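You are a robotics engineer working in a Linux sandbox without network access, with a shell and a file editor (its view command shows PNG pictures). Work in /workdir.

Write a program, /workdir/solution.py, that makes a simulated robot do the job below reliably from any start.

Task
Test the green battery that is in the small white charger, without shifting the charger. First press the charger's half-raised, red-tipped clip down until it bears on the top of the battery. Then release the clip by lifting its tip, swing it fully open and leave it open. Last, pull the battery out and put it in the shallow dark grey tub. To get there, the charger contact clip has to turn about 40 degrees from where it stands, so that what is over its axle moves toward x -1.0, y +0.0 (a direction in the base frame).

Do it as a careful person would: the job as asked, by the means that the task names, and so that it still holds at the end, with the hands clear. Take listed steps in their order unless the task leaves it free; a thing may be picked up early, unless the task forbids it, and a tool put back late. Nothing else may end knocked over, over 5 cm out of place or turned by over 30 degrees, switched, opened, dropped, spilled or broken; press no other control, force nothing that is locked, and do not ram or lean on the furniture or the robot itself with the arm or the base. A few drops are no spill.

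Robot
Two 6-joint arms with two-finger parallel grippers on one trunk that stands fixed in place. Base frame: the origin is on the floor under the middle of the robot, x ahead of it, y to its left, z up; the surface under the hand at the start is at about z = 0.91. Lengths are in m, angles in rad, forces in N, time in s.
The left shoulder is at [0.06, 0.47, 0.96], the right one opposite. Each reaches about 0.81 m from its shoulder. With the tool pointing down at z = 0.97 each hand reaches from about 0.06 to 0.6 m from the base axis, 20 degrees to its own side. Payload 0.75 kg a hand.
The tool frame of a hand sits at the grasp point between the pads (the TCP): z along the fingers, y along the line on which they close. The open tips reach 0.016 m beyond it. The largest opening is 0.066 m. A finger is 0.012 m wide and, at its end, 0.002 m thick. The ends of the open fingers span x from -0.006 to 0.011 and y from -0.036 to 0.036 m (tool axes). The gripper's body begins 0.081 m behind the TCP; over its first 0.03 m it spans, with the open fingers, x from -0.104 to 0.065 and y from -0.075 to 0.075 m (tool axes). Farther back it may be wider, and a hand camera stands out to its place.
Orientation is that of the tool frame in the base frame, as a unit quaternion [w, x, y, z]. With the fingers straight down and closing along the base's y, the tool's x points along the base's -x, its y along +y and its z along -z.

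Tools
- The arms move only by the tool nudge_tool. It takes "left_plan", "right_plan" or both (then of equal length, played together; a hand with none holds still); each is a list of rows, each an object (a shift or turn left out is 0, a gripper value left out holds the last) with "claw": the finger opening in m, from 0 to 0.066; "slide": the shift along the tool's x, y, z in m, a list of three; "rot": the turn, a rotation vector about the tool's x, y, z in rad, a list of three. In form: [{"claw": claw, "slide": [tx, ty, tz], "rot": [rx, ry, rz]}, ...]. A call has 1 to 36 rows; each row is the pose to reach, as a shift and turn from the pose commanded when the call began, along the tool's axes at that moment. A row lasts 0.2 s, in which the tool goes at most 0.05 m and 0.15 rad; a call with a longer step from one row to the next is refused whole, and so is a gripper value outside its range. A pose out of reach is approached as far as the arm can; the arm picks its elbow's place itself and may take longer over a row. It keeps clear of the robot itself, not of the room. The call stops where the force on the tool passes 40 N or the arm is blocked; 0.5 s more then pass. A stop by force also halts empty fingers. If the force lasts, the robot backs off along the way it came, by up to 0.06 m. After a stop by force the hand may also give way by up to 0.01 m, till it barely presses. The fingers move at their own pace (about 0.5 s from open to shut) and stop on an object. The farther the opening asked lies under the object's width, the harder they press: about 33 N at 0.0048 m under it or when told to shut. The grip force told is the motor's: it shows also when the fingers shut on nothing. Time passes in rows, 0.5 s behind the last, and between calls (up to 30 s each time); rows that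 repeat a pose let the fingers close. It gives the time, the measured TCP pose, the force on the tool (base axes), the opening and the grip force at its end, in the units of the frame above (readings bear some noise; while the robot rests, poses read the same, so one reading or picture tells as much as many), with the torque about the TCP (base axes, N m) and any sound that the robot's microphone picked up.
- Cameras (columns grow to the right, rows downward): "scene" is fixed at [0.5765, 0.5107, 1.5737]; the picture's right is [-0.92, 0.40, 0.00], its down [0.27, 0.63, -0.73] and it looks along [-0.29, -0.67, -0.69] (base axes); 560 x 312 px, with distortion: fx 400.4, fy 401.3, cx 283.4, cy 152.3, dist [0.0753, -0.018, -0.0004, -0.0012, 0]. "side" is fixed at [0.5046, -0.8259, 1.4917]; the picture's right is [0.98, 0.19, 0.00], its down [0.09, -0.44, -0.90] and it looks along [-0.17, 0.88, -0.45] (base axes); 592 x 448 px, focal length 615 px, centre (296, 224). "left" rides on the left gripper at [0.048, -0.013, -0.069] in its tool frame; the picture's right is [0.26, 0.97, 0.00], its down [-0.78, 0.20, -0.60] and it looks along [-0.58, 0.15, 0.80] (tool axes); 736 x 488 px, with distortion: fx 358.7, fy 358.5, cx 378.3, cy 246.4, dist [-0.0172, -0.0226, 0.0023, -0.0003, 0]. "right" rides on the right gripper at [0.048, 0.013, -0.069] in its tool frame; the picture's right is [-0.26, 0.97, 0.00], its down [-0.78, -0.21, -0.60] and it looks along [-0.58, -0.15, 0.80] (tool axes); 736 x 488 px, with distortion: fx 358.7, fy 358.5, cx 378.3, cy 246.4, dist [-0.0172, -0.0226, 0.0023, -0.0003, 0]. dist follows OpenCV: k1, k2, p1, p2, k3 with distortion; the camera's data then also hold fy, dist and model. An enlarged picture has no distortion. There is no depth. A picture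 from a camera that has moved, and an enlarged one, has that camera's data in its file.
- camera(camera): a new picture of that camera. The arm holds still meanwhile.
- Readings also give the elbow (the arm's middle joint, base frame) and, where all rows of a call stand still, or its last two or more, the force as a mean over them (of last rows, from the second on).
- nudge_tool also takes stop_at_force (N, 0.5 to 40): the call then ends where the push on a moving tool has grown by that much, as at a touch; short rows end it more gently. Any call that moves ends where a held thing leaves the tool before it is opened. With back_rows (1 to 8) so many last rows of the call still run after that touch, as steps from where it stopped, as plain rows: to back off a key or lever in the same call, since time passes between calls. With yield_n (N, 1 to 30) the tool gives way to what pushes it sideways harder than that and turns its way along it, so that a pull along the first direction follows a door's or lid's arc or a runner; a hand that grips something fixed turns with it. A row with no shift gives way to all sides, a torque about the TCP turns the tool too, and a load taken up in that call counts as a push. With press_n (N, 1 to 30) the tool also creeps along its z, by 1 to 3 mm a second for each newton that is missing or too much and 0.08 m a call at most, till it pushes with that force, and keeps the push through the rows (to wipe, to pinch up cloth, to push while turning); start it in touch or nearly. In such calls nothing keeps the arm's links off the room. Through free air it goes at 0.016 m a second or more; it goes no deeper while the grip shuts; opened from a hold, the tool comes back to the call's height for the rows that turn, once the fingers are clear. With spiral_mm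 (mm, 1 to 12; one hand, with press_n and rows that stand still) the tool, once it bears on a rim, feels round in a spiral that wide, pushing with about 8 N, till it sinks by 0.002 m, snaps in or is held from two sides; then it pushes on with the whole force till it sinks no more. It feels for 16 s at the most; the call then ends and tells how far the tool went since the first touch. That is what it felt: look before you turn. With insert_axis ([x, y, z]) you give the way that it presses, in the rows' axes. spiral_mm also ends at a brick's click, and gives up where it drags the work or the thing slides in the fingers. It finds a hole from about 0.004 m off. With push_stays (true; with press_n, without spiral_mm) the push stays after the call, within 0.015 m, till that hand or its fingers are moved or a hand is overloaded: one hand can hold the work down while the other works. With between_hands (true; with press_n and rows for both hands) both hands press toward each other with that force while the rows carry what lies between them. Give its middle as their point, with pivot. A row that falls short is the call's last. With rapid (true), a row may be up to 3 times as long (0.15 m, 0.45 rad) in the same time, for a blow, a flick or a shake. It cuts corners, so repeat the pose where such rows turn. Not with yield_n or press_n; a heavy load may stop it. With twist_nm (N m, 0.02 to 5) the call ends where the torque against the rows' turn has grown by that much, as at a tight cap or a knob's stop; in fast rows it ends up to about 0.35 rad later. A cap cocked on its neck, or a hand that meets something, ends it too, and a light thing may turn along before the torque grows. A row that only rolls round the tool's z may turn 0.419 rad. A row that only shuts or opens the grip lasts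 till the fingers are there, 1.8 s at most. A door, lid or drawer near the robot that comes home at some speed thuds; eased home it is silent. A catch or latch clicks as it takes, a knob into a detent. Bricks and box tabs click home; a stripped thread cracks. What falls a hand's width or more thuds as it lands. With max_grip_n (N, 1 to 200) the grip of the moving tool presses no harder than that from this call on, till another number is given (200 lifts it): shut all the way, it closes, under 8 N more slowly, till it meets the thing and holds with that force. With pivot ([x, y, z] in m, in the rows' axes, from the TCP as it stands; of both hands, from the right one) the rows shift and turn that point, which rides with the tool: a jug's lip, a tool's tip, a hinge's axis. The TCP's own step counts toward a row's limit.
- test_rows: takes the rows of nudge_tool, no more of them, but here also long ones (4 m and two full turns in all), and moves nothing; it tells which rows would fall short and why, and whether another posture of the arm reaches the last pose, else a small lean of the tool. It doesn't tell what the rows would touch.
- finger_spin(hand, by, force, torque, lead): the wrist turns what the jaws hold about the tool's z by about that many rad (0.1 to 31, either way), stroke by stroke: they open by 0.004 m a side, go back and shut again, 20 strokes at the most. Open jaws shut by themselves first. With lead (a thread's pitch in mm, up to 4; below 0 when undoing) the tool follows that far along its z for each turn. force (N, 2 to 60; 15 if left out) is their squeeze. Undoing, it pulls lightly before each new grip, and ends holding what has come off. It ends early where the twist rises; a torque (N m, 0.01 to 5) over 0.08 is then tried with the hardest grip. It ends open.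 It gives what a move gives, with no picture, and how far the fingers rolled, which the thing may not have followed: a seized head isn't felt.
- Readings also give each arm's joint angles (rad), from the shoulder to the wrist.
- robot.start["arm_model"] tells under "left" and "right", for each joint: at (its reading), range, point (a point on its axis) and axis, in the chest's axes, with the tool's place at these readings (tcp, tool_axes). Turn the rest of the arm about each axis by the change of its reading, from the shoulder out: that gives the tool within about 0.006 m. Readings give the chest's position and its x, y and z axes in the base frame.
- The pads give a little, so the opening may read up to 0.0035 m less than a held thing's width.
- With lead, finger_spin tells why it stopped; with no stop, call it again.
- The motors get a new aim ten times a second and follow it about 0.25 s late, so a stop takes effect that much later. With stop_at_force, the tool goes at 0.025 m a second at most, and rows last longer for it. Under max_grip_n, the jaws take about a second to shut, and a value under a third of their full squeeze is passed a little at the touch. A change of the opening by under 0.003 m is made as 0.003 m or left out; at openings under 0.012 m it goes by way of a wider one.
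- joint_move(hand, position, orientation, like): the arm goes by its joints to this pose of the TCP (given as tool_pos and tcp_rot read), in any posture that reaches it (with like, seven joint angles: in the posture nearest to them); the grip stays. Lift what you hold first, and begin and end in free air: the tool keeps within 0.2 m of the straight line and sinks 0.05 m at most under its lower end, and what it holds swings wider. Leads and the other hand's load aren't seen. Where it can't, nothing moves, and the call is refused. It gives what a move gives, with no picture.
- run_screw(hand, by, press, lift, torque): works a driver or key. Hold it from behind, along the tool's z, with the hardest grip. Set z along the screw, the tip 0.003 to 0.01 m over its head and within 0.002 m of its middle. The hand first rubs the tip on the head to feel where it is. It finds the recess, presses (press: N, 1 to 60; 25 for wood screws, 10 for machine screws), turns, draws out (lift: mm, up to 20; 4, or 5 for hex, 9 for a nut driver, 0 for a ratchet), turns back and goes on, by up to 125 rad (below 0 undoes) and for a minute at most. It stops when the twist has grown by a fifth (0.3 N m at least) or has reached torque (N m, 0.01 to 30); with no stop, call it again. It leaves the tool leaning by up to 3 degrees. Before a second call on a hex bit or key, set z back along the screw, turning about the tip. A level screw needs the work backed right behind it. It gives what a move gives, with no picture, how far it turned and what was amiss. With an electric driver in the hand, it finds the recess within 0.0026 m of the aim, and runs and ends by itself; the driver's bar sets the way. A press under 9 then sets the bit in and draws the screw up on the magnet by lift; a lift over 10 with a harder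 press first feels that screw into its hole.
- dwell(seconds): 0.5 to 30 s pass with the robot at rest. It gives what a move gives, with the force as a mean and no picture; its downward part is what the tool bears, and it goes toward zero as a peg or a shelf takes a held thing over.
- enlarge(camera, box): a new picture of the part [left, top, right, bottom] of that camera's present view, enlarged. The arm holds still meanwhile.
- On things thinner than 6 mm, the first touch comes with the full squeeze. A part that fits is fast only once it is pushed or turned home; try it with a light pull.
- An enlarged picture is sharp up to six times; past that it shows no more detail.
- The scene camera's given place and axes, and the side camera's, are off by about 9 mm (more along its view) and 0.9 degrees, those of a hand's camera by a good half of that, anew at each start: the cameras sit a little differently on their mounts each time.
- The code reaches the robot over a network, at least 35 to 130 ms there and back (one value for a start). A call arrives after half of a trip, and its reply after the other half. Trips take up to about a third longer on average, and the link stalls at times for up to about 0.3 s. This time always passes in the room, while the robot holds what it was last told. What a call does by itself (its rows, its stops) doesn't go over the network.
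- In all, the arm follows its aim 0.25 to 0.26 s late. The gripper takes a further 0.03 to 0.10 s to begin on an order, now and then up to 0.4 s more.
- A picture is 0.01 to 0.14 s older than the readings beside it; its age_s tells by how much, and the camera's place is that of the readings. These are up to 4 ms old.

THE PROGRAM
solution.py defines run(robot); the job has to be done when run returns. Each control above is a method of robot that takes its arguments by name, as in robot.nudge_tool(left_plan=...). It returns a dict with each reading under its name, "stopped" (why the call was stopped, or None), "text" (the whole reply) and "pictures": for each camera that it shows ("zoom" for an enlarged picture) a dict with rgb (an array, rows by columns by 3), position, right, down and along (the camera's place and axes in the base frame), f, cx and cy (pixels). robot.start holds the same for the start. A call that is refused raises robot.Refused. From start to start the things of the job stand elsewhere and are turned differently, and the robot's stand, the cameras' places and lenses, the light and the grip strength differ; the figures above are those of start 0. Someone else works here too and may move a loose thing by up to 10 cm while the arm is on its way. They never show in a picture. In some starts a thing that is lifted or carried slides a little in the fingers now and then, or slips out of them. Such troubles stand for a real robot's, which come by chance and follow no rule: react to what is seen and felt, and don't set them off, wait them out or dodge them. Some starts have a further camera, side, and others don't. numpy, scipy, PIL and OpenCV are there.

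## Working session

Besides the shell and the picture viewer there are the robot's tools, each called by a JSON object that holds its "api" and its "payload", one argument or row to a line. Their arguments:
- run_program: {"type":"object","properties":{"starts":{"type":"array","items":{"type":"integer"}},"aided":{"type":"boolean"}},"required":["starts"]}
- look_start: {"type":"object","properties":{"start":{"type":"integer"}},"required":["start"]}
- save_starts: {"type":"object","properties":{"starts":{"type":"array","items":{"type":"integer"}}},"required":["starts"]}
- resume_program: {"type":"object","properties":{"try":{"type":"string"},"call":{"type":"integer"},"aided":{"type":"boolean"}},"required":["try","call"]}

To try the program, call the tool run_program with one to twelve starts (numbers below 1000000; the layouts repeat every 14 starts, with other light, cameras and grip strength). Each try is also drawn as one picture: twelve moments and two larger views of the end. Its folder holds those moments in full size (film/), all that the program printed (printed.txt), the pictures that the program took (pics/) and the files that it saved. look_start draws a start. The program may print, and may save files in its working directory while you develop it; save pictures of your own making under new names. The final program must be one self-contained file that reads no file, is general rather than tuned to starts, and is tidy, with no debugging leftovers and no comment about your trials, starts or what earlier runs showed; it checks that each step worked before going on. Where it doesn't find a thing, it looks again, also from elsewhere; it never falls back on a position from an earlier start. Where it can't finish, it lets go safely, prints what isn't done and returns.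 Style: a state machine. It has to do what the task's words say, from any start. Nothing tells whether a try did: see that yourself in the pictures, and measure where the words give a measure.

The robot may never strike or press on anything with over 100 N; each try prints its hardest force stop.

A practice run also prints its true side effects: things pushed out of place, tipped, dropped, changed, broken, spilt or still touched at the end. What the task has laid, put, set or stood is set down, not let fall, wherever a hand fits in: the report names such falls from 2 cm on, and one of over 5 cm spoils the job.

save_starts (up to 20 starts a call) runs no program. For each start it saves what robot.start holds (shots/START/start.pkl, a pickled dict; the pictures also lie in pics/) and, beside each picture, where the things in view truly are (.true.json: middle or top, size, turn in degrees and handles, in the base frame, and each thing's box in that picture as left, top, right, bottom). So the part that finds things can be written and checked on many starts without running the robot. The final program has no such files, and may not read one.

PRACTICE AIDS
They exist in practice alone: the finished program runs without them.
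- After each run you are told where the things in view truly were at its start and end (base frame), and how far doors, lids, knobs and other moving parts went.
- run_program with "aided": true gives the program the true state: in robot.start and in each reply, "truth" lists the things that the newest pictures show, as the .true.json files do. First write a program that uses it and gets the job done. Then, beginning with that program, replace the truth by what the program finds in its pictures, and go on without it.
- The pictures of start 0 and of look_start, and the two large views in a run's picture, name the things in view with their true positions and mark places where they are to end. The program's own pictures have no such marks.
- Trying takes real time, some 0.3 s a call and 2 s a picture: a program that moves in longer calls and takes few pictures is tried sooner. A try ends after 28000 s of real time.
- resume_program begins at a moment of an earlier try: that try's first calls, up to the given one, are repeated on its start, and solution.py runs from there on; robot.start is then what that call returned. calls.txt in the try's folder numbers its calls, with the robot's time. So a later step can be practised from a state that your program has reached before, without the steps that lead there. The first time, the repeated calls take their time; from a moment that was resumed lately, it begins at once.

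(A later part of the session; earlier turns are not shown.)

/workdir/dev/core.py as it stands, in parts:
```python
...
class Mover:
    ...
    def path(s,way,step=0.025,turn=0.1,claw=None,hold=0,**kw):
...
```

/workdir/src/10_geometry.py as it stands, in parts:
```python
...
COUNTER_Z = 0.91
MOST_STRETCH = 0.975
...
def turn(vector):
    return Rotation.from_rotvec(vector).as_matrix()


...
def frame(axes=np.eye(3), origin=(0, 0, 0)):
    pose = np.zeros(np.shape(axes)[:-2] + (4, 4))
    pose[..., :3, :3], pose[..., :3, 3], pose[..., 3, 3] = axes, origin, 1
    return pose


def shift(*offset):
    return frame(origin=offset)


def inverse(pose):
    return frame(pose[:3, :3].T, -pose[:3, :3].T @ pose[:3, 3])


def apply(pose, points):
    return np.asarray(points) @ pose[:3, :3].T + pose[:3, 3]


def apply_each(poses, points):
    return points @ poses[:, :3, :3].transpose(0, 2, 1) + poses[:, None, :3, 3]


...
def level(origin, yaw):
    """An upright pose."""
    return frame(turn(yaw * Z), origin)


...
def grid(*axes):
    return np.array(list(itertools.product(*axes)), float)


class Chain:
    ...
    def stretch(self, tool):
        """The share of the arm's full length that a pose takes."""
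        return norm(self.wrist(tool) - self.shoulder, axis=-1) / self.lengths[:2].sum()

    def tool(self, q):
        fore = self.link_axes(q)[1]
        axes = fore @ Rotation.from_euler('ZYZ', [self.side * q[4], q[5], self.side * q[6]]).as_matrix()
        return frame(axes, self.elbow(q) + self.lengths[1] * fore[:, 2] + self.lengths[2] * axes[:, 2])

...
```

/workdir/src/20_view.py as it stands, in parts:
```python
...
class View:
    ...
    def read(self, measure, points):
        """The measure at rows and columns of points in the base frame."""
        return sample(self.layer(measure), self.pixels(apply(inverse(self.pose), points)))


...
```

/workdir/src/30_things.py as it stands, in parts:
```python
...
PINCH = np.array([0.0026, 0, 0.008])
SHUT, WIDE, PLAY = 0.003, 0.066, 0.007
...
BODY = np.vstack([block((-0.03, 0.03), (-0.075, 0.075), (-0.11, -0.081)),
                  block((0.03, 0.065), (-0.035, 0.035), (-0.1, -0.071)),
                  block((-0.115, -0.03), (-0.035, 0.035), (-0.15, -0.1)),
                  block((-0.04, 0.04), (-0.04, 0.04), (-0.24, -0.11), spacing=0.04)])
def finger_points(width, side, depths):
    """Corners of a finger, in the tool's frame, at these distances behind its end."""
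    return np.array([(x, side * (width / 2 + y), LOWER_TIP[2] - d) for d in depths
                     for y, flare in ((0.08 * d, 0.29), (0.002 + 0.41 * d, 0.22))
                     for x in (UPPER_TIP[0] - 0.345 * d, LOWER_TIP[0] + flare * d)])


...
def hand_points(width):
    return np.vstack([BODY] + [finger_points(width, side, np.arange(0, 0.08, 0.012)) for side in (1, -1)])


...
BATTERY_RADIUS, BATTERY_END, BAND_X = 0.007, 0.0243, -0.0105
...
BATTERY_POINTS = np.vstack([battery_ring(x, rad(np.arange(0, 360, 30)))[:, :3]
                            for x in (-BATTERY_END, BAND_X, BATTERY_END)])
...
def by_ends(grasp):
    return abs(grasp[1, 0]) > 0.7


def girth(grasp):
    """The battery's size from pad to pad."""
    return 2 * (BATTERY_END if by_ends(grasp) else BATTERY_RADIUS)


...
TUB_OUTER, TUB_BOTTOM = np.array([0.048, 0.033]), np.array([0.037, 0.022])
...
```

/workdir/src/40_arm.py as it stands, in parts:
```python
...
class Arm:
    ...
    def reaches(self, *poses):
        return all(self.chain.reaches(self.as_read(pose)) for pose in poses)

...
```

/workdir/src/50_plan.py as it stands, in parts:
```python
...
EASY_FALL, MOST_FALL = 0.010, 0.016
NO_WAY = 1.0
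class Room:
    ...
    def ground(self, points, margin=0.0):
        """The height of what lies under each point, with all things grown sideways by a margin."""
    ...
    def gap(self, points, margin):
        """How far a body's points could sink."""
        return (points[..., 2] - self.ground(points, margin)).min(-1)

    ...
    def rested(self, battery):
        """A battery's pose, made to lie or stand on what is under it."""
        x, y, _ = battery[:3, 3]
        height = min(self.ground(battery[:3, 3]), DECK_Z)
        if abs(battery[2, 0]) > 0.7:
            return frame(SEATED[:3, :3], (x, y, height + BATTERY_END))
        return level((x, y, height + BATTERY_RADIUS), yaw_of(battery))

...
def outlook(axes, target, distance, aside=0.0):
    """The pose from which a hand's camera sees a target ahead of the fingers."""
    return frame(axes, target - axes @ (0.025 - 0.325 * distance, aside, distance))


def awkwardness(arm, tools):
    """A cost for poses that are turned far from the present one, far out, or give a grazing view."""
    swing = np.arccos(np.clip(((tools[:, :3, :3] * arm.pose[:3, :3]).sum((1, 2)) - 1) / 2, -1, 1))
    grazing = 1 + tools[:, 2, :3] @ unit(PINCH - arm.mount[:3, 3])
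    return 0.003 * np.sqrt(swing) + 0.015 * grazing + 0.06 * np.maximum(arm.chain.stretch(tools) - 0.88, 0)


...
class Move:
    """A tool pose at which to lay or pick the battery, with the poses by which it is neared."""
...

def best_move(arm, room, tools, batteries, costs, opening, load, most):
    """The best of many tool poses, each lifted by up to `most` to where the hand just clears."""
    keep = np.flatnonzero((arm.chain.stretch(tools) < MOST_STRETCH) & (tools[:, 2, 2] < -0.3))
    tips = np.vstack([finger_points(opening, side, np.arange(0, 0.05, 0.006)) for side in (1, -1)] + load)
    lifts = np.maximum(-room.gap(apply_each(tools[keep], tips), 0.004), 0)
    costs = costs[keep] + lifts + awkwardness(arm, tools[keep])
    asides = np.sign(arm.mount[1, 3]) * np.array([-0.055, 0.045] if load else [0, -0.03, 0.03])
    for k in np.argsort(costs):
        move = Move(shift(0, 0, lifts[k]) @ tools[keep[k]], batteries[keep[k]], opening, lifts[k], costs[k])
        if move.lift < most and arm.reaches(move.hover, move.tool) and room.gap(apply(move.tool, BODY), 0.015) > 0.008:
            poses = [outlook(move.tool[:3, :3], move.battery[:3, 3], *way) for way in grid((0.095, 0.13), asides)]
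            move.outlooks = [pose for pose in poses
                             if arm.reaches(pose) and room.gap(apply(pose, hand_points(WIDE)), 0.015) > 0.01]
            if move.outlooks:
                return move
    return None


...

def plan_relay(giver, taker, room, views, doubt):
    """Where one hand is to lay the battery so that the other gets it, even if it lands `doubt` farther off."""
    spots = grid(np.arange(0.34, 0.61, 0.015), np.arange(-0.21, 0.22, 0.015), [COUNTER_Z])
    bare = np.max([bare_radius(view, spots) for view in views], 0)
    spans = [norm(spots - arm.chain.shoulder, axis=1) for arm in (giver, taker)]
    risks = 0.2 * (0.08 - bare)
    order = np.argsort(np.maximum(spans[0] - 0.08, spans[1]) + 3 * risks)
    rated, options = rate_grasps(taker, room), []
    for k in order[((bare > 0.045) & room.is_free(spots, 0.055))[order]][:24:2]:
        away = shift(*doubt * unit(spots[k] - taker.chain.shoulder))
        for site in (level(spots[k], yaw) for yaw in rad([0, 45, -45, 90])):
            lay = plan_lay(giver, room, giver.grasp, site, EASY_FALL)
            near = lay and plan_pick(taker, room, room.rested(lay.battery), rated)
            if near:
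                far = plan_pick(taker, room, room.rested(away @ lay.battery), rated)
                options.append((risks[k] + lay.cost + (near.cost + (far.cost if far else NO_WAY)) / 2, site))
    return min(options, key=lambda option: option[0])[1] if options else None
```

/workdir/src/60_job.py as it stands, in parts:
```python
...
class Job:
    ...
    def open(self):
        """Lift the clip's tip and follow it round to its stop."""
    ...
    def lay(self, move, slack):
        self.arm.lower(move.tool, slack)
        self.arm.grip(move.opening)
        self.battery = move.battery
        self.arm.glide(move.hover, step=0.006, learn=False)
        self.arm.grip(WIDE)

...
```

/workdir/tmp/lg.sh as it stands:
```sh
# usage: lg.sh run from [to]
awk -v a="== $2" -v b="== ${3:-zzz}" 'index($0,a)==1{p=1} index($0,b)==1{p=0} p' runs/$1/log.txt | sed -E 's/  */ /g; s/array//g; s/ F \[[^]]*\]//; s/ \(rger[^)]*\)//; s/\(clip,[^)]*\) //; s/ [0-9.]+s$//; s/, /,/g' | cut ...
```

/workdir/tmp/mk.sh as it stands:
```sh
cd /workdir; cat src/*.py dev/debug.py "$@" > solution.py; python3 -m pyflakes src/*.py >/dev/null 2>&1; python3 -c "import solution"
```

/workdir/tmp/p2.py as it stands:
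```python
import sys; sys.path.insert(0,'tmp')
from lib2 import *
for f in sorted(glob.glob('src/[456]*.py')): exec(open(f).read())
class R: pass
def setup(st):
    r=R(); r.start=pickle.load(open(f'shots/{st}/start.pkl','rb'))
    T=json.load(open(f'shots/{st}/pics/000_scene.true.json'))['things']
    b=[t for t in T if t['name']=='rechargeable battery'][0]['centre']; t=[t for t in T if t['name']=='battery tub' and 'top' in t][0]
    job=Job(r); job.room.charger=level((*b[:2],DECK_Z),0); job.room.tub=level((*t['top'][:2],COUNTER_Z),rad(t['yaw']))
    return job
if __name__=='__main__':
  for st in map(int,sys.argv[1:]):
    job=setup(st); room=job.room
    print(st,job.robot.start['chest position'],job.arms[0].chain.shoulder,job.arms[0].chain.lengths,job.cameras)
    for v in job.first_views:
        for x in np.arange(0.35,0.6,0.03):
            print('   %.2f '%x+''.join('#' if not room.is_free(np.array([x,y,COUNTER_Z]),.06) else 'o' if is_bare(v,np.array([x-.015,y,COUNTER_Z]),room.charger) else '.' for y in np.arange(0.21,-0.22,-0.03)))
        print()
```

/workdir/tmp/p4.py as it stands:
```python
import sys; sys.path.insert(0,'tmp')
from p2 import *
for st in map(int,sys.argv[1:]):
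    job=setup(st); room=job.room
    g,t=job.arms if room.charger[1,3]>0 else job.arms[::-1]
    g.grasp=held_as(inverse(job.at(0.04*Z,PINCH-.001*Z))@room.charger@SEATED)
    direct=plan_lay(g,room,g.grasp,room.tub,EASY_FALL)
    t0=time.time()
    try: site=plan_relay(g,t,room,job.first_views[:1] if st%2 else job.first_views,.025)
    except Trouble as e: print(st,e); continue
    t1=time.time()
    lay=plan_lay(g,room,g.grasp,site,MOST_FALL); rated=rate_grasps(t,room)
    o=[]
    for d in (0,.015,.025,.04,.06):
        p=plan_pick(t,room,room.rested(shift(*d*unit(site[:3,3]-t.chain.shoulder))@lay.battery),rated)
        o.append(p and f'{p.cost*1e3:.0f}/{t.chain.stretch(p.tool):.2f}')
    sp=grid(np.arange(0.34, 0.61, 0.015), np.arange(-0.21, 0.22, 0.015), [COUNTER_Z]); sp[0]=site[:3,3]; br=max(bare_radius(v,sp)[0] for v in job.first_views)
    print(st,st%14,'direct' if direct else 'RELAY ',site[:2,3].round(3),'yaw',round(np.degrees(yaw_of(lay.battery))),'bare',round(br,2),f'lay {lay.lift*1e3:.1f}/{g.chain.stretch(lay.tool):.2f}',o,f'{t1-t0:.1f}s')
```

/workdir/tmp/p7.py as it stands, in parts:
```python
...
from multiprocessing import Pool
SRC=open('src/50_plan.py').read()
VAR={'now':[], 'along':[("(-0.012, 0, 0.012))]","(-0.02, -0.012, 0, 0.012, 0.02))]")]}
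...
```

```bash
cd /workdir; python3 - <<'EOF'
p='src/50_plan.py'; s=open(p).read()
a=s.index("def best_move"); b=s.index("def plan_relay")
s=s[:a]+'''def best_move(arm, room, tools, batteries, costs, opening, load, most, margin=0.004):
    """The best of many tool poses, each lifted by up to `most` to where the hand just clears."""
    keep = np.flatnonzero((arm.chain.stretch(tools) < MOST_STRETCH) & (tools[:, 2, 2] < -0.3))
    tips = np.vstack([finger_points(opening, side, np.arange(0, 0.05, 0.006)) for side in (1, -1)] + load)
    lifts = np.maximum(-room.gap(apply_each(tools[keep], tips), margin), 0)
    costs = costs[keep] + lifts + awkwardness(arm, tools[keep])
    asides = np.sign(arm.mount[1, 3]) * np.array([-0.055, 0.045] if load else [0, -0.03, 0.03])
    for k in np.argsort(costs):
        move = Move(shift(0, 0, lifts[k]) @ tools[keep[k]], batteries[keep[k]], opening, lifts[k], costs[k])
        if move.lift < most and arm.reaches(move.hover, move.tool) and room.gap(apply(move.tool, BODY), 0.015) > 0.008:
            poses = [outlook(move.tool[:3, :3], move.battery[:3, 3], *way) for way in grid((0.095, 0.13), asides)]
            move.outlooks = [pose for pose in poses
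                             if arm.reaches(pose) and room.gap(apply(pose, hand_points(WIDE)), 0.015) > 0.01]
            if move.outlooks:
                return move
    return None


def plan_lay(arm, room, grasp, site, most):
    """How to lay the battery down along a site's x, so that it sinks by no more than `most`."""
    x, y, yaw, end, tilt, roll = grid((-0.008, 0, 0.008), (-0.005, 0, 0.005), rad([-35, -24, -12, 0, 12, 24, 35]),
                                      (0, np.pi), rad([-35, -15, 0, 8, 16, 35]), rad(np.arange(-45, 46, 15))).T
    axes = Rotation.from_euler('ZYX', np.c_[yaw + end, tilt, np.pi + roll]).as_matrix()
    rest = room.ground(site[:3, 3]) + BATTERY_RADIUS - site[2, 3]
    batteries = site @ frame(axes, np.c_[x, y, 0 * x + rest])
    spans = np.abs(np.c_[x, y]) + BATTERY_END * np.abs(axes[:, :2, 0]) + BATTERY_RADIUS * np.abs(axes[:, 1::-1, 0])
    room_left = (TUB_BOTTOM - spans).min(1)
    keep = room_left > 0.002
    costs = 0.002 * np.abs(roll) + 0.003 * np.abs(tilt) - 0.5 * np.minimum(room_left, 0.01)
    return best_move(arm, room, batteries[keep] @ inverse(grasp), batteries[keep], costs[keep],
                     girth(grasp) + PLAY, [apply(grasp, BATTERY_POINTS)], most)


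def rate_grasps(arm, room):
    """Ways to hold the battery, each with a cost that counts in how well it can be laid in the tub."""
    grasps = [(shift(*PINCH) @ frame(turn(flip * Z) @ turn(-slant * Y)) @ shift(-along, 0, 0),
               0.002 * abs(slant) + 0.0024 * (along / 0.012) ** 4)
              for slant, flip, along in grid(rad([-40, -25, 0, 25, 40]), (0, np.pi), (-0.02, -0.012, 0, 0.012, 0.02))]
    grasps += [(level(PINCH + aside * X, yaw), 0.03 + abs(aside))
               for aside, yaw in grid((-0.003, 0, 0.003), rad([90, -90]))]
    lays = [plan_lay(arm, room, grasp, room.tub, MOST_FALL) for grasp, _ in grasps]
    return [(grasp, cost + (lay.cost if lay else NO_WAY)) for (grasp, cost), lay in zip(grasps, lays)]


def plan_pick(arm, room, battery, rated):
    """How to take the battery up, with one of the rated grasps and as much room for the fingers as there is."""
    up, best = battery[2, :3], None
    spins = np.arctan2(up[1], -up[2]) + rad(np.arange(0, 360, 10))
    spun = battery @ frame(turn(spins[:, None] * X))
    for ends, opening, margin, extra in ((False, 0.032, 0.004, 0), (False, 0.023, 0.004, 0.004), (True, 0.062, 0.004, 0),
                                         (False, 0.02, 0.001, 0.05), (True, 0.057, 0.001, 0.03)):
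        grasps, costs = zip(*[(grasp, cost + extra) for grasp, cost in rated if by_ends(grasp) == ends])
        if best is None or min(costs) < best.cost:
            tools = np.vstack([spun @ inverse(grasp) for grasp in grasps])
            move = best_move(arm, room, tools, [battery] * len(tools), np.repeat(costs, len(spins)),
                             opening, [], 0.0045, margin)
            best = min(filter(None, (best, move)), key=lambda option: option.cost, default=None)
    return best


'''+s[b:]
open(p,'w').write(s)
EOF
cat > tmp/p9.py <<'EOF'
import sys; sys.path.insert(0,'tmp')
from p2 import *
job=setup(5); room=job.room; room.tub=level((.406,-.108,COUNTER_Z),rad(16))
for a in job.arms:
    m=plan_pick(a,room,room.rested(level((.372,-.067,0),rad(-11))),rate_grasps(a,room)); print(m and (m.cost,m.opening,m.lift,m.tool[:3,2],(inverse(m.tool)@m.battery)[:3,3]))
EOF
python3 tmp/p9.py; python3 tmp/p4.py 408 0 3 4 6 9; sh tmp/lg.sh 027_start425 carry
```

```text
(np.float64(0.05084951444278081), 0.023, np.float64(0.002342293593384559), array([ 0.631 , -0.1226, -0.766 ]), array([ 0.0164, -0.    ,  0.0227]))
(np.float64(0.029658088899587213), 0.023, np.float64(0.0030000000000000027), array([-0., -0., -1.]), array([-0.0174,  0.    ,  0.011 ]))
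408 2 RELAY  [ 0.37  -0.075] yaw -45 bare 0.08 lay 3.2/0.85 ['4/0.87', '5/0.90', '6/0.91', '7/0.88', '9/0.91'] 5.1s
0 0 RELAY  [ 0.37 -0.06] yaw -90 bare 0.08 lay 3.2/0.86 ['11/0.77', '11/0.80', '11/0.81', '11/0.84', '11/0.87'] 4.6s
3 3 RELAY  [ 0.37 -0.06] yaw -90 bare 0.08 lay 3.2/0.86 ['8/0.89', '9/0.80', '9/0.81', '9/0.84', '9/0.87'] 5.5s
4 4 RELAY  [ 0.37 -0.09] yaw -45 bare 0.08 lay 3.2/0.87 ['8/0.84', '8/0.87', '8/0.88', '9/0.91', '11/0.94'] 4.7s
6 6 RELAY  [ 0.46  -0.045] yaw -78 bare 0.06 lay 3.2/0.91 ['28/0.91', '30/0.93', '31/0.95', '33/0.93', '50/0.96'] 2.6s
9 9 RELAY  [ 0.385 -0.075] yaw -78 bare 0.08 lay 3.2/0.87 ['9/0.80', '9/0.82', '9/0.84', '9/0.86', '9/0.89'] 4.3s
== carry left 81.0
 pic 40 scene (tery,[0.483,0.112,0.985],1,90.0) (tub*,[0.402,-0.09,0.914],None,5.0)
 pic 41 side (tery,[0.483,0.112,0.985],1,90.0) (tub*,[0.402,-0.09,0.914],None,5.0)
 find_tub None
 find_tub None
 plan (([ 0.379,-0.089,0.934]),'z',([ 0.51,-0.37,-0.78]),'x',([0.85,0.36,0.38]),'lift',6.9,'cost',12.9,'open',0.021,'str',0.91)
 l t 88.9 29 to [ 0.345 -0.006 0.965] err [ 0.1 0.8 -0.1] w 0.013 
 pic 43 left (tery,[0.361,-0.011,0.96],83,-81.0) (tub*,[0.402,-0.09,0.914],None,5.0)
 find_held (([10.8,0. ,13.4]),39.3,'')
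 track_tub (0.58,1.0)
 located [ 0.403 -0.0837 0.91 ] yaw 5.1 rise 0.7 lean [ 2.7 -3.1 -1.2]
 plan (([ 0.388,-0.083,0.935]),'z',([ 0.46,-0.35,-0.82]),'x',([0.86,0.39,0.31]),'lift',6.4,'cost',9.7,'open',0.021,'str',0.92)
 DROP 3 8
== recover left 92.7
 l t 95.3 4 to [ 0.369 -0.069 1.015] err [ 0.6 0.8 -2.1] w 0.0 
 grip 0.066 0.0659 0.0
 l t 99.2 6 to [0.313 0.012 1.114] err [-0.3 0.3 -0.8] w 0.0659 
 pic 50 left (tery,[0.372,-0.067,0.917],90,-101.0) (tub*,[0.406,-0.108,0.914],None,16.0)
 find_battery [((1.0,0.98),([ 0.37 ,-0.061,0.921]),0.06)]
== check left 99.2
 l t 110.1 46 to [ 0.371 -0.039 1.005] err [ 0.3 0.9 -1.4] w 0.0659 
 pic 53 left (tery,[0.372,-0.067,0.917],90,-101.0) (tub*,[0.406,-0.108,0.914],None,16.0)
 track_tub (0.67,0.93)
 located [ 0.4069 -0.103 0.91 ] yaw 16.8 rise -1.3 lean [ 2.6 -1.7 -1.3]
 find_battery [((1.0,1.0),([ 0.373,-0.063,0.918]),0.07)]
== pick left 110.1
== withdraw left 110.1
 l t 118.6 23 to [0.28 0.35 1.162] err [0.8 1. 1.3] w 0.0659 
```

```bash
cd /workdir; python3 - <<'EOF'
p='src/50_plan.py'; s=open(p).read()
s=s.replace('''            move.outlooks = [pose for pose in poses
                             if arm.reaches(pose) and room.gap(apply(pose, hand_points(WIDE)), 0.015) > 0.01]
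''','''            move.outlooks = [pose for pose in poses if arm.reaches(pose) and room.gap(apply(pose, hand), 0.015) > 0.01]
''')
s=s.replace('''    asides = np.sign(arm.mount''','''    hand = np.vstack([hand_points(WIDE)] + load)
    asides = np.sign(arm.mount''')
open(p,'w').write(s)
EOF
sed -i 's/^    if s.visits\[.open.\]==1: /    if False: /' dev/inject.py; sh tmp/mk.sh dev/inject.py
```

```text
(no output)
```

{"api": "run_program", "payload": {
  "starts": [425,439,440,441,442,443,444,445],
  "aided": true
}}

```text
start 425: the program ran to its end; ended at 101 s after 48 calls; force stops 0; side effects: none; picture: runs/028_start425/film.png
truly, at the start (base frame, m): charger contact clip middle [0.533, 0.11, 1.008], turned to 45.0 degrees (shut -4.0, open 100.0); rechargeable battery middle [0.538, 0.11, 0.955], turned 90.0 degrees; battery tub top [0.402, -0.09, 0.914], turned 5.0 degrees; battery tub middle [0.402, -0.09, 0.92], turned 5.0 degrees; empty can middle [0.42, 0.68, 0.967], turned -143.0 degrees; empty can middle [0.42, 0.59, 0.967], turned -101.0 degrees; empty can middle [0.42, 0.5, 0.967], turned 56.0 degrees; battery charger middle [0.525, 0.11, 0.949], turned -90.0 degrees
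truly, at the end (base frame, m): charger contact clip middle [0.565, 0.11, 1.018], turned to 100.0 degrees (shut -4.0, open 100.0); rechargeable battery middle [0.403, -0.107, 0.921], turned 96.0 degrees; battery tub top [0.402, -0.092, 0.914], turned 5.0 degrees; empty can middle [0.42, 0.5, 0.967], turned 56.0 degrees; teal hand towel middle [0.479, -0.419, 0.913], its own corners [[0.634, -0.567, 0.913], [0.636, -0.285, 0.914], [0.333, -0.277, 0.913], [0.33, -0.559, 0.915]], 100% lying open; empty can middle [0.42, 0.59, 0.967], turned -101.0 degrees; battery tub middle [0.402, -0.092, 0.92], turned 5.0 degrees; empty can middle [0.42, 0.68, 0.967], turned -143.0 degrees; battery charger middle [0.525, 0.11, 0.949], turned -90.0 degrees; dehumidifier power button middle [0.71, 0.36, 1.292], slid to -0.0 (shut 0.0, open 0.003)
truly, parts that move: charger contact clip turns from -4 (shut) to 100 (open) degrees: 45 at the start, -0 to 100 on the way, 100 at the end; dehumidifier power button slides from 0 (shut) to 3 (open) mm: -0 at the start, -0 to -0 on the way, -0 at the end; battery charger socket switch turns from -9 (shut) to 9 (open) degrees: 9 at the start, 9 to 9 on the way, 9 at the end
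The battery has slipped out of the fingers.
survey approach press open pull side=0.013 carry DROP@[0.38, -0.09, 0.94] recover check withdraw

start 439: the program ran to its end; ended at 82 s after 44 calls; force stops 0; side effects: none; picture: runs/028_start439/film.png
truly, at the start (base frame, m): charger contact clip middle [0.533, 0.11, 1.008], turned to 45.0 degrees (shut -4.0, open 100.0); rechargeable battery middle [0.538, 0.11, 0.955], turned 90.0 degrees; battery tub top [0.402, -0.09, 0.914], turned 5.0 degrees; teal hand towel middle [0.479, -0.419, 0.913], its own corners [[0.634, -0.567, 0.913], [0.636, -0.285, 0.914], [0.333, -0.277, 0.913], [0.33, -0.559, 0.915]], 100% lying open; battery charger middle [0.525, 0.11, 0.949], turned -90.0 degrees; empty can middle [0.42, 0.5, 0.967], turned 56.0 degrees; battery tub middle [0.402, -0.09, 0.92], turned 5.0 degrees; white hand towel middle [0.479, -0.749, 0.913], its own corners [[0.634, -0.897, 0.913], [0.636, -0.615, 0.913], [0.333, -0.607, 0.913], [0.33, -0.889, 0.915]], 100% lying open; empty can middle [0.42, 0.59, 0.967], turned -101.0 degrees
truly, at the end (base frame, m): charger contact clip middle [0.565, 0.11, 1.018], turned to 99.5 degrees (shut -4.0, open 100.0); rechargeable battery middle [0.561, 0.085, 0.933], turned -95.0 degrees; battery tub top [0.402, -0.09, 0.914], turned 5.0 degrees; empty can middle [0.42, 0.5, 0.967], turned 56.0 degrees; teal hand towel middle [0.479, -0.419, 0.913], its own corners [[0.634, -0.567, 0.913], [0.636, -0.285, 0.914], [0.333, -0.277, 0.913], [0.33, -0.559, 0.915]], 100% lying open; empty can middle [0.42, 0.59, 0.967], turned -101.0 degrees; empty can middle [0.42, 0.68, 0.967], turned -143.0 degrees; white hand towel middle [0.479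, -0.749, 0.913], its own corners [[0.634, -0.897, 0.913], [0.636, -0.615, 0.913], [0.333, -0.607, 0.913], [0.33, -0.889, 0.915]], 100% lying open; battery charger middle [0.526, 0.11, 0.949], turned -90.0 degrees
truly, parts that move: charger contact clip turns from -4 (shut) to 100 (open) degrees: 45 at the start, -0 to 99.5 on the way, 99.5 at the end; battery charger socket switch turns from -9 (shut) to 9 (open) degrees: 9 at the start, 9 to 9 on the way, 9 at the end
The battery has slipped out of the fingers.
Stopped: the battery lies where no hand can take it. Not done: putting the battery in the tub.
survey approach press open pull side=0.0127 carry DROP@[0.35, -0.0, 0.99] recover pick withdraw

start 440: the program ran to its end; ended at 158 s after 89 calls; force stops 0; side effects: none; picture: runs/028_start440/film.png
truly, at the start (base frame, m): charger contact clip middle [0.583, 0.16, 1.008], turned to 45.0 degrees (shut -4.0, open 100.0); rechargeable battery middle [0.588, 0.16, 0.955], turned 90.0 degrees; battery tub top [0.611, -0.047, 0.914], turned 115.0 degrees; teal hand towel middle [0.529, -0.369, 0.913], its own corners [[0.684, -0.517, 0.913], [0.686, -0.235, 0.914], [0.383, -0.227, 0.913], [0.38, -0.509, 0.915]], 100% lying open; battery charger middle [0.575, 0.16, 0.949], turned -90.0 degrees; white hand towel middle [0.529, -0.699, 0.913], its own corners [[0.684, -0.847, 0.913], [0.686, -0.565, 0.913], [0.383, -0.557, 0.913], [0.38, -0.839, 0.915]], 100% lying open; empty can middle [0.47, 0.55, 0.967], turned 56.0 degrees
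truly, at the end (base frame, m): charger contact clip middle [0.615, 0.159, 1.018], turned to 100.0 degrees (shut -4.0, open 100.0); rechargeable battery middle [0.609, -0.05, 0.921], turned -155.0 degrees; battery tub top [0.611, -0.048, 0.914], turned 115.0 degrees; empty can middle [0.47, 0.55, 0.967], turned 56.0 degrees; teal hand towel middle [0.529, -0.369, 0.913], its own corners [[0.684, -0.517, 0.913], [0.686, -0.235, 0.914], [0.383, -0.227, 0.913], [0.38, -0.509, 0.915]], 100% lying open; empty can middle [0.47, 0.64, 0.967], turned -101.0 degrees; battery charger middle [0.575, 0.159, 0.949], turned -90.0 degrees
truly, parts that move: charger contact clip turns from -4 (shut) to 100 (open) degrees: 45 at the start, 0.1 to 100 on the way, 100 at the end; battery charger socket switch turns from -9 (shut) to 9 (open) degrees: 9 at the start, 9 to 9 on the way, 9 at the end; hand vacuum power button slides from 0 (shut) to 2 (open) mm: -0 at the start, -0 to -0 on the way, -0 at the end
The battery has slipped out of the fingers.
survey approach press open pull side=0.0126 carry relay DROP@[0.43, -0.05, 0.93] recover pick ENDS=0.0493 carry rel z=0.923 check withdraw

start 441: the program ran to its end; ended at 140 s after 78 calls; force stops 0; side effects: none; picture: runs/028_start441/film.png
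truly, at the start (base frame, m): charger contact clip middle [0.533, -0.09, 1.008], turned to 45.0 degrees (shut -4.0, open 100.0); rechargeable battery middle [0.538, -0.09, 0.955], turned 90.0 degrees; battery tub top [0.365, -0.224, 0.914], turned 118.0 degrees; battery tub middle [0.365, -0.224, 0.92], turned 118.0 degrees; empty can middle [0.42, 0.3, 0.967], turned 56.0 degrees; battery charger middle [0.525, -0.09, 0.949], turned -90.0 degrees; empty can middle [0.42, 0.39, 0.967], turned -101.0 degrees
truly, at the end (base frame, m): charger contact clip middle [0.565, -0.088, 1.018], turned to 100.0 degrees (shut -4.0, open 100.0); rechargeable battery middle [0.372, -0.223, 0.921], turned -152.0 degrees; battery tub top [0.365, -0.224, 0.914], turned 118.0 degrees; empty can middle [0.42, 0.39, 0.967], turned -101.0 degrees; empty can middle [0.42, 0.3, 0.967], turned 56.0 degrees; empty can middle [0.42, 0.48, 0.967], turned -143.0 degrees; battery tub middle [0.365, -0.224, 0.92], turned 118.0 degrees; teal hand towel middle [0.479, -0.619, 0.913], its own corners [[0.634, -0.767, 0.913], [0.637, -0.485, 0.914], [0.333, -0.477, 0.913], [0.331, -0.759, 0.915]], 100% lying open; battery charger middle [0.525, -0.088, 0.949], turned -90.0 degrees
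truly, parts that move: charger contact clip turns from -4 (shut) to 100 (open) degrees: 45 at the start, -0 to 100 on the way, 100 at the end; battery charger socket switch turns from -9 (shut) to 9 (open) degrees: 9 at the start, 9 to 9 on the way, 9 at the end; hand vacuum power button slides from 0 (shut) to 2 (open) mm: -0 at the start, -0 to -0 on the way, -0 at the end
The battery has slipped out of the fingers.
survey approach press open pull side=0.0126 carry DROP@[0.45, -0.24, 1.02] recover pick ENDS=0.0493 carry DROP@[0.42, -0.22, 1.02] rel z=0.921 check withdraw

start 442: the program ran to its end; ended at 186 s after 106 calls; force stops 0; side effects: none; picture: runs/028_start442/film.png
truly, at the start (base frame, m): charger contact clip middle [0.533, 0.11, 1.008], turned to 45.0 degrees (shut -4.0, open 100.0); rechargeable battery middle [0.538, 0.11, 0.955], turned 90.0 degrees; battery tub top [0.462, -0.019, 0.914], turned -20.0 degrees; battery tub middle [0.462, -0.019, 0.92], turned -20.0 degrees; battery charger middle [0.525, 0.11, 0.949], turned -90.0 degrees; empty can middle [0.42, 0.5, 0.967], turned 56.0 degrees; empty can middle [0.42, 0.59, 0.967], turned -101.0 degrees
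truly, at the end (base frame, m): charger contact clip middle [0.565, 0.11, 1.018], turned to 100.0 degrees (shut -4.0, open 100.0); rechargeable battery middle [0.46, -0.018, 0.921], turned -119.0 degrees; battery tub top [0.462, -0.019, 0.914], turned -20.0 degrees; empty can middle [0.42, 0.5, 0.967], turned 56.0 degrees; teal hand towel middle [0.479, -0.419, 0.913], its own corners [[0.634, -0.567, 0.913], [0.636, -0.285, 0.914], [0.333, -0.277, 0.913], [0.33, -0.559, 0.915]], 100% lying open; empty can middle [0.42, 0.59, 0.967], turned -101.0 degrees; empty can middle [0.42, 0.68, 0.967], turned -143.0 degrees; battery charger middle [0.525, 0.11, 0.949], turned -90.0 degrees; dehumidifier power button middle [0.71, 0.36, 1.292], slid to -0.0 (shut 0.0, open 0.003)
truly, parts that move: charger contact clip turns from -4 (shut) to 100 (open) degrees: 45 at the start, 0.2 to 100 on the way, 100 at the end; dehumidifier power button slides from 0 (shut) to 3 (open) mm: -0 at the start, -0 to -0 on the way, -0 at the end; battery charger socket switch turns from -9 (shut) to 9 (open) degrees: 9 at the start, 9 to 9 on the way, 9 at the end
The battery has slipped out of the fingers.
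The battery has slipped out of the fingers.
survey approach press open pull side=0.0126 carry DROP@[0.43, 0.06, 1.0] recover check pick side=0.0 recover check pick side=0.0126 carry DROP@[0.48, -0.01, 0.93] recover check withdraw

start 443: the program ran to its end; ended at 154 s after 88 calls; force stops 0; side effects: none; picture: runs/028_start443/film.png
truly, at the start (base frame, m): charger contact clip middle [0.533, 0.11, 1.008], turned to 45.0 degrees (shut -4.0, open 100.0); rechargeable battery middle [0.538, 0.11, 0.955], turned 90.0 degrees; battery tub top [0.512, -0.154, 0.914], turned -105.0 degrees; battery charger middle [0.525, 0.11, 0.949], turned -90.0 degrees; battery tub middle [0.512, -0.154, 0.92], turned -105.0 degrees; empty can middle [0.42, 0.5, 0.967], turned 56.0 degrees; teal hand towel middle [0.479, -0.419, 0.913], its own corners [[0.634, -0.567, 0.913], [0.636, -0.285, 0.914], [0.333, -0.277, 0.913], [0.33, -0.559, 0.915]], 100% lying open
truly, at the end (base frame, m): charger contact clip middle [0.564, 0.11, 1.018], turned to 100.0 degrees (shut -4.0, open 100.0); rechargeable battery middle [0.513, -0.151, 0.921], turned 164.0 degrees; battery tub top [0.512, -0.154, 0.914], turned -105.0 degrees; empty can middle [0.42, 0.5, 0.967], turned 56.0 degrees; teal hand towel middle [0.479, -0.419, 0.913], its own corners [[0.634, -0.567, 0.913], [0.636, -0.285, 0.914], [0.333, -0.277, 0.913], [0.33, -0.559, 0.915]], 100% lying open; empty can middle [0.42, 0.59, 0.967], turned -101.0 degrees; battery tub middle [0.512, -0.154, 0.92], turned -105.0 degrees; empty can middle [0.42, 0.68, 0.967], turned -143.0 degrees; battery charger middle [0.525, 0.11, 0.949], turned -90.0 degrees
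truly, parts that move: charger contact clip turns from -4 (shut) to 100 (open) degrees: 45 at the start, -0 to 100 on the way, 100 at the end; dehumidifier power button slides from 0 (shut) to 3 (open) mm: -0 at the start, -0 to -0 on the way, -0 at the end; battery charger socket switch turns from -9 (shut) to 9 (open) degrees: 9 at the start, 9 to 9 on the way, 9 at the end; hand vacuum power button slides from 0 (shut) to 2 (open) mm: -0 at the start, -0 to -0 on the way, -0 at the end
The battery has slipped out of the fingers.
survey approach press open pull side=0.0129 carry relay DROP@[0.44, 0.0, 1.0] recover pick side=0.012 carry rel z=0.921 check withdraw

start 444: the program ran to its end; ended at 88 s after 52 calls; force stops 0; side effects: none; picture: runs/028_start444/film.png
truly, at the start (base frame, m): charger contact clip middle [0.533, 0.16, 1.008], turned to 45.0 degrees (shut -4.0, open 100.0); rechargeable battery middle [0.538, 0.16, 0.955], turned 90.0 degrees; battery tub top [0.356, 0.077, 0.914], turned 129.0 degrees; battery tub middle [0.356, 0.077, 0.92], turned 129.0 degrees; teal hand towel middle [0.479, -0.369, 0.913], its own corners [[0.634, -0.517, 0.913], [0.636, -0.235, 0.914], [0.333, -0.227, 0.913], [0.33, -0.509, 0.915]], 100% lying open; battery charger middle [0.525, 0.16, 0.949], turned -90.0 degrees; white hand towel middle [0.479, -0.699, 0.913], its own corners [[0.634, -0.847, 0.913], [0.636, -0.565, 0.913], [0.333, -0.557, 0.913], [0.33, -0.839, 0.915]], 100% lying open; empty can middle [0.42, 0.55, 0.967], turned 56.0 degrees
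truly, at the end (base frame, m): charger contact clip middle [0.564, 0.16, 1.018], turned to 100.0 degrees (shut -4.0, open 100.0); rechargeable battery middle [0.354, 0.076, 0.921], turned -149.0 degrees; battery tub top [0.356, 0.076, 0.914], turned 129.0 degrees; empty can middle [0.42, 0.55, 0.967], turned 56.0 degrees; teal hand towel middle [0.479, -0.369, 0.913], its own corners [[0.634, -0.517, 0.913], [0.636, -0.235, 0.914], [0.333, -0.227, 0.913], [0.33, -0.509, 0.915]], 100% lying open; battery tub middle [0.356, 0.076, 0.92], turned 129.0 degrees; empty can middle [0.42, 0.64, 0.967], turned -101.0 degrees; white hand towel middle [0.479, -0.699, 0.913], its own corners [[0.634, -0.847, 0.913], [0.636, -0.565, 0.913], [0.333, -0.557, 0.913], [0.33, -0.839, 0.915]], 100% lying open; battery charger middle [0.525, 0.16, 0.949], turned -90.0 degrees
truly, parts that move: charger contact clip turns from -4 (shut) to 100 (open) degrees: 45 at the start, -0 to 100 on the way, 100 at the end; battery charger socket switch turns from -9 (shut) to 9 (open) degrees: 9 at the start, 9 to 9 on the way, 9 at the end
survey approach press open pull side=0.0127 carry rel z=0.923 check withdraw

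start 445: the program ran to its end; ended at 136 s after 68 calls; force stops 0; side effects: none; picture: runs/028_start445/film.png
truly, at the start (base frame, m): charger contact clip middle [0.533, 0.11, 1.008], turned to 45.0 degrees (shut -4.0, open 100.0); rechargeable battery middle [0.538, 0.11, 0.955], turned 90.0 degrees; battery tub top [0.543, -0.03, 0.914], turned -25.0 degrees; empty can middle [0.42, 0.68, 0.967], turned -143.0 degrees; empty can middle [0.42, 0.59, 0.967], turned -101.0 degrees; empty can middle [0.42, 0.5, 0.967], turned 56.0 degrees; battery tub middle [0.543, -0.03, 0.92], turned -25.0 degrees; battery charger middle [0.525, 0.11, 0.949], turned -90.0 degrees
truly, at the end (base frame, m): charger contact clip middle [0.565, 0.11, 1.018], turned to 100.0 degrees (shut -4.0, open 100.0); rechargeable battery middle [0.52, -0.066, 0.917], turned 46.0 degrees; battery tub top [0.544, -0.027, 0.914], turned -24.0 degrees; empty can middle [0.42, 0.5, 0.967], turned 56.0 degrees; teal hand towel middle [0.479, -0.419, 0.913], its own corners [[0.634, -0.567, 0.913], [0.636, -0.285, 0.914], [0.333, -0.277, 0.913], [0.33, -0.559, 0.915]], 100% lying open; empty can middle [0.42, 0.59, 0.967], turned -101.0 degrees; empty can middle [0.42, 0.68, 0.967], turned -143.0 degrees; battery charger middle [0.525, 0.11, 0.949], turned -90.0 degrees
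truly, parts that move: charger contact clip turns from -4 (shut) to 100 (open) degrees: 45 at the start, 0.1 to 100 on the way, 100 at the end; dehumidifier power button slides from 0 (shut) to 3 (open) mm: -0 at the start, -0 to -0 on the way, -0 at the end; battery charger socket switch turns from -9 (shut) to 9 (open) degrees: 9 at the start, 9 to 9 on the way, 9 at the end
The battery has slipped out of the fingers.
The battery has slipped out of the fingers.
Stopped: the battery lies where no hand can take it. Not done: putting the battery in the tub.
survey approach press open pull side=0.0128 DROP@[0.52, 0.09, 1.01] recover approach pull side=0.0128 carry DROP@[0.5, 0.04, 1.0] recover check pick withdraw
```

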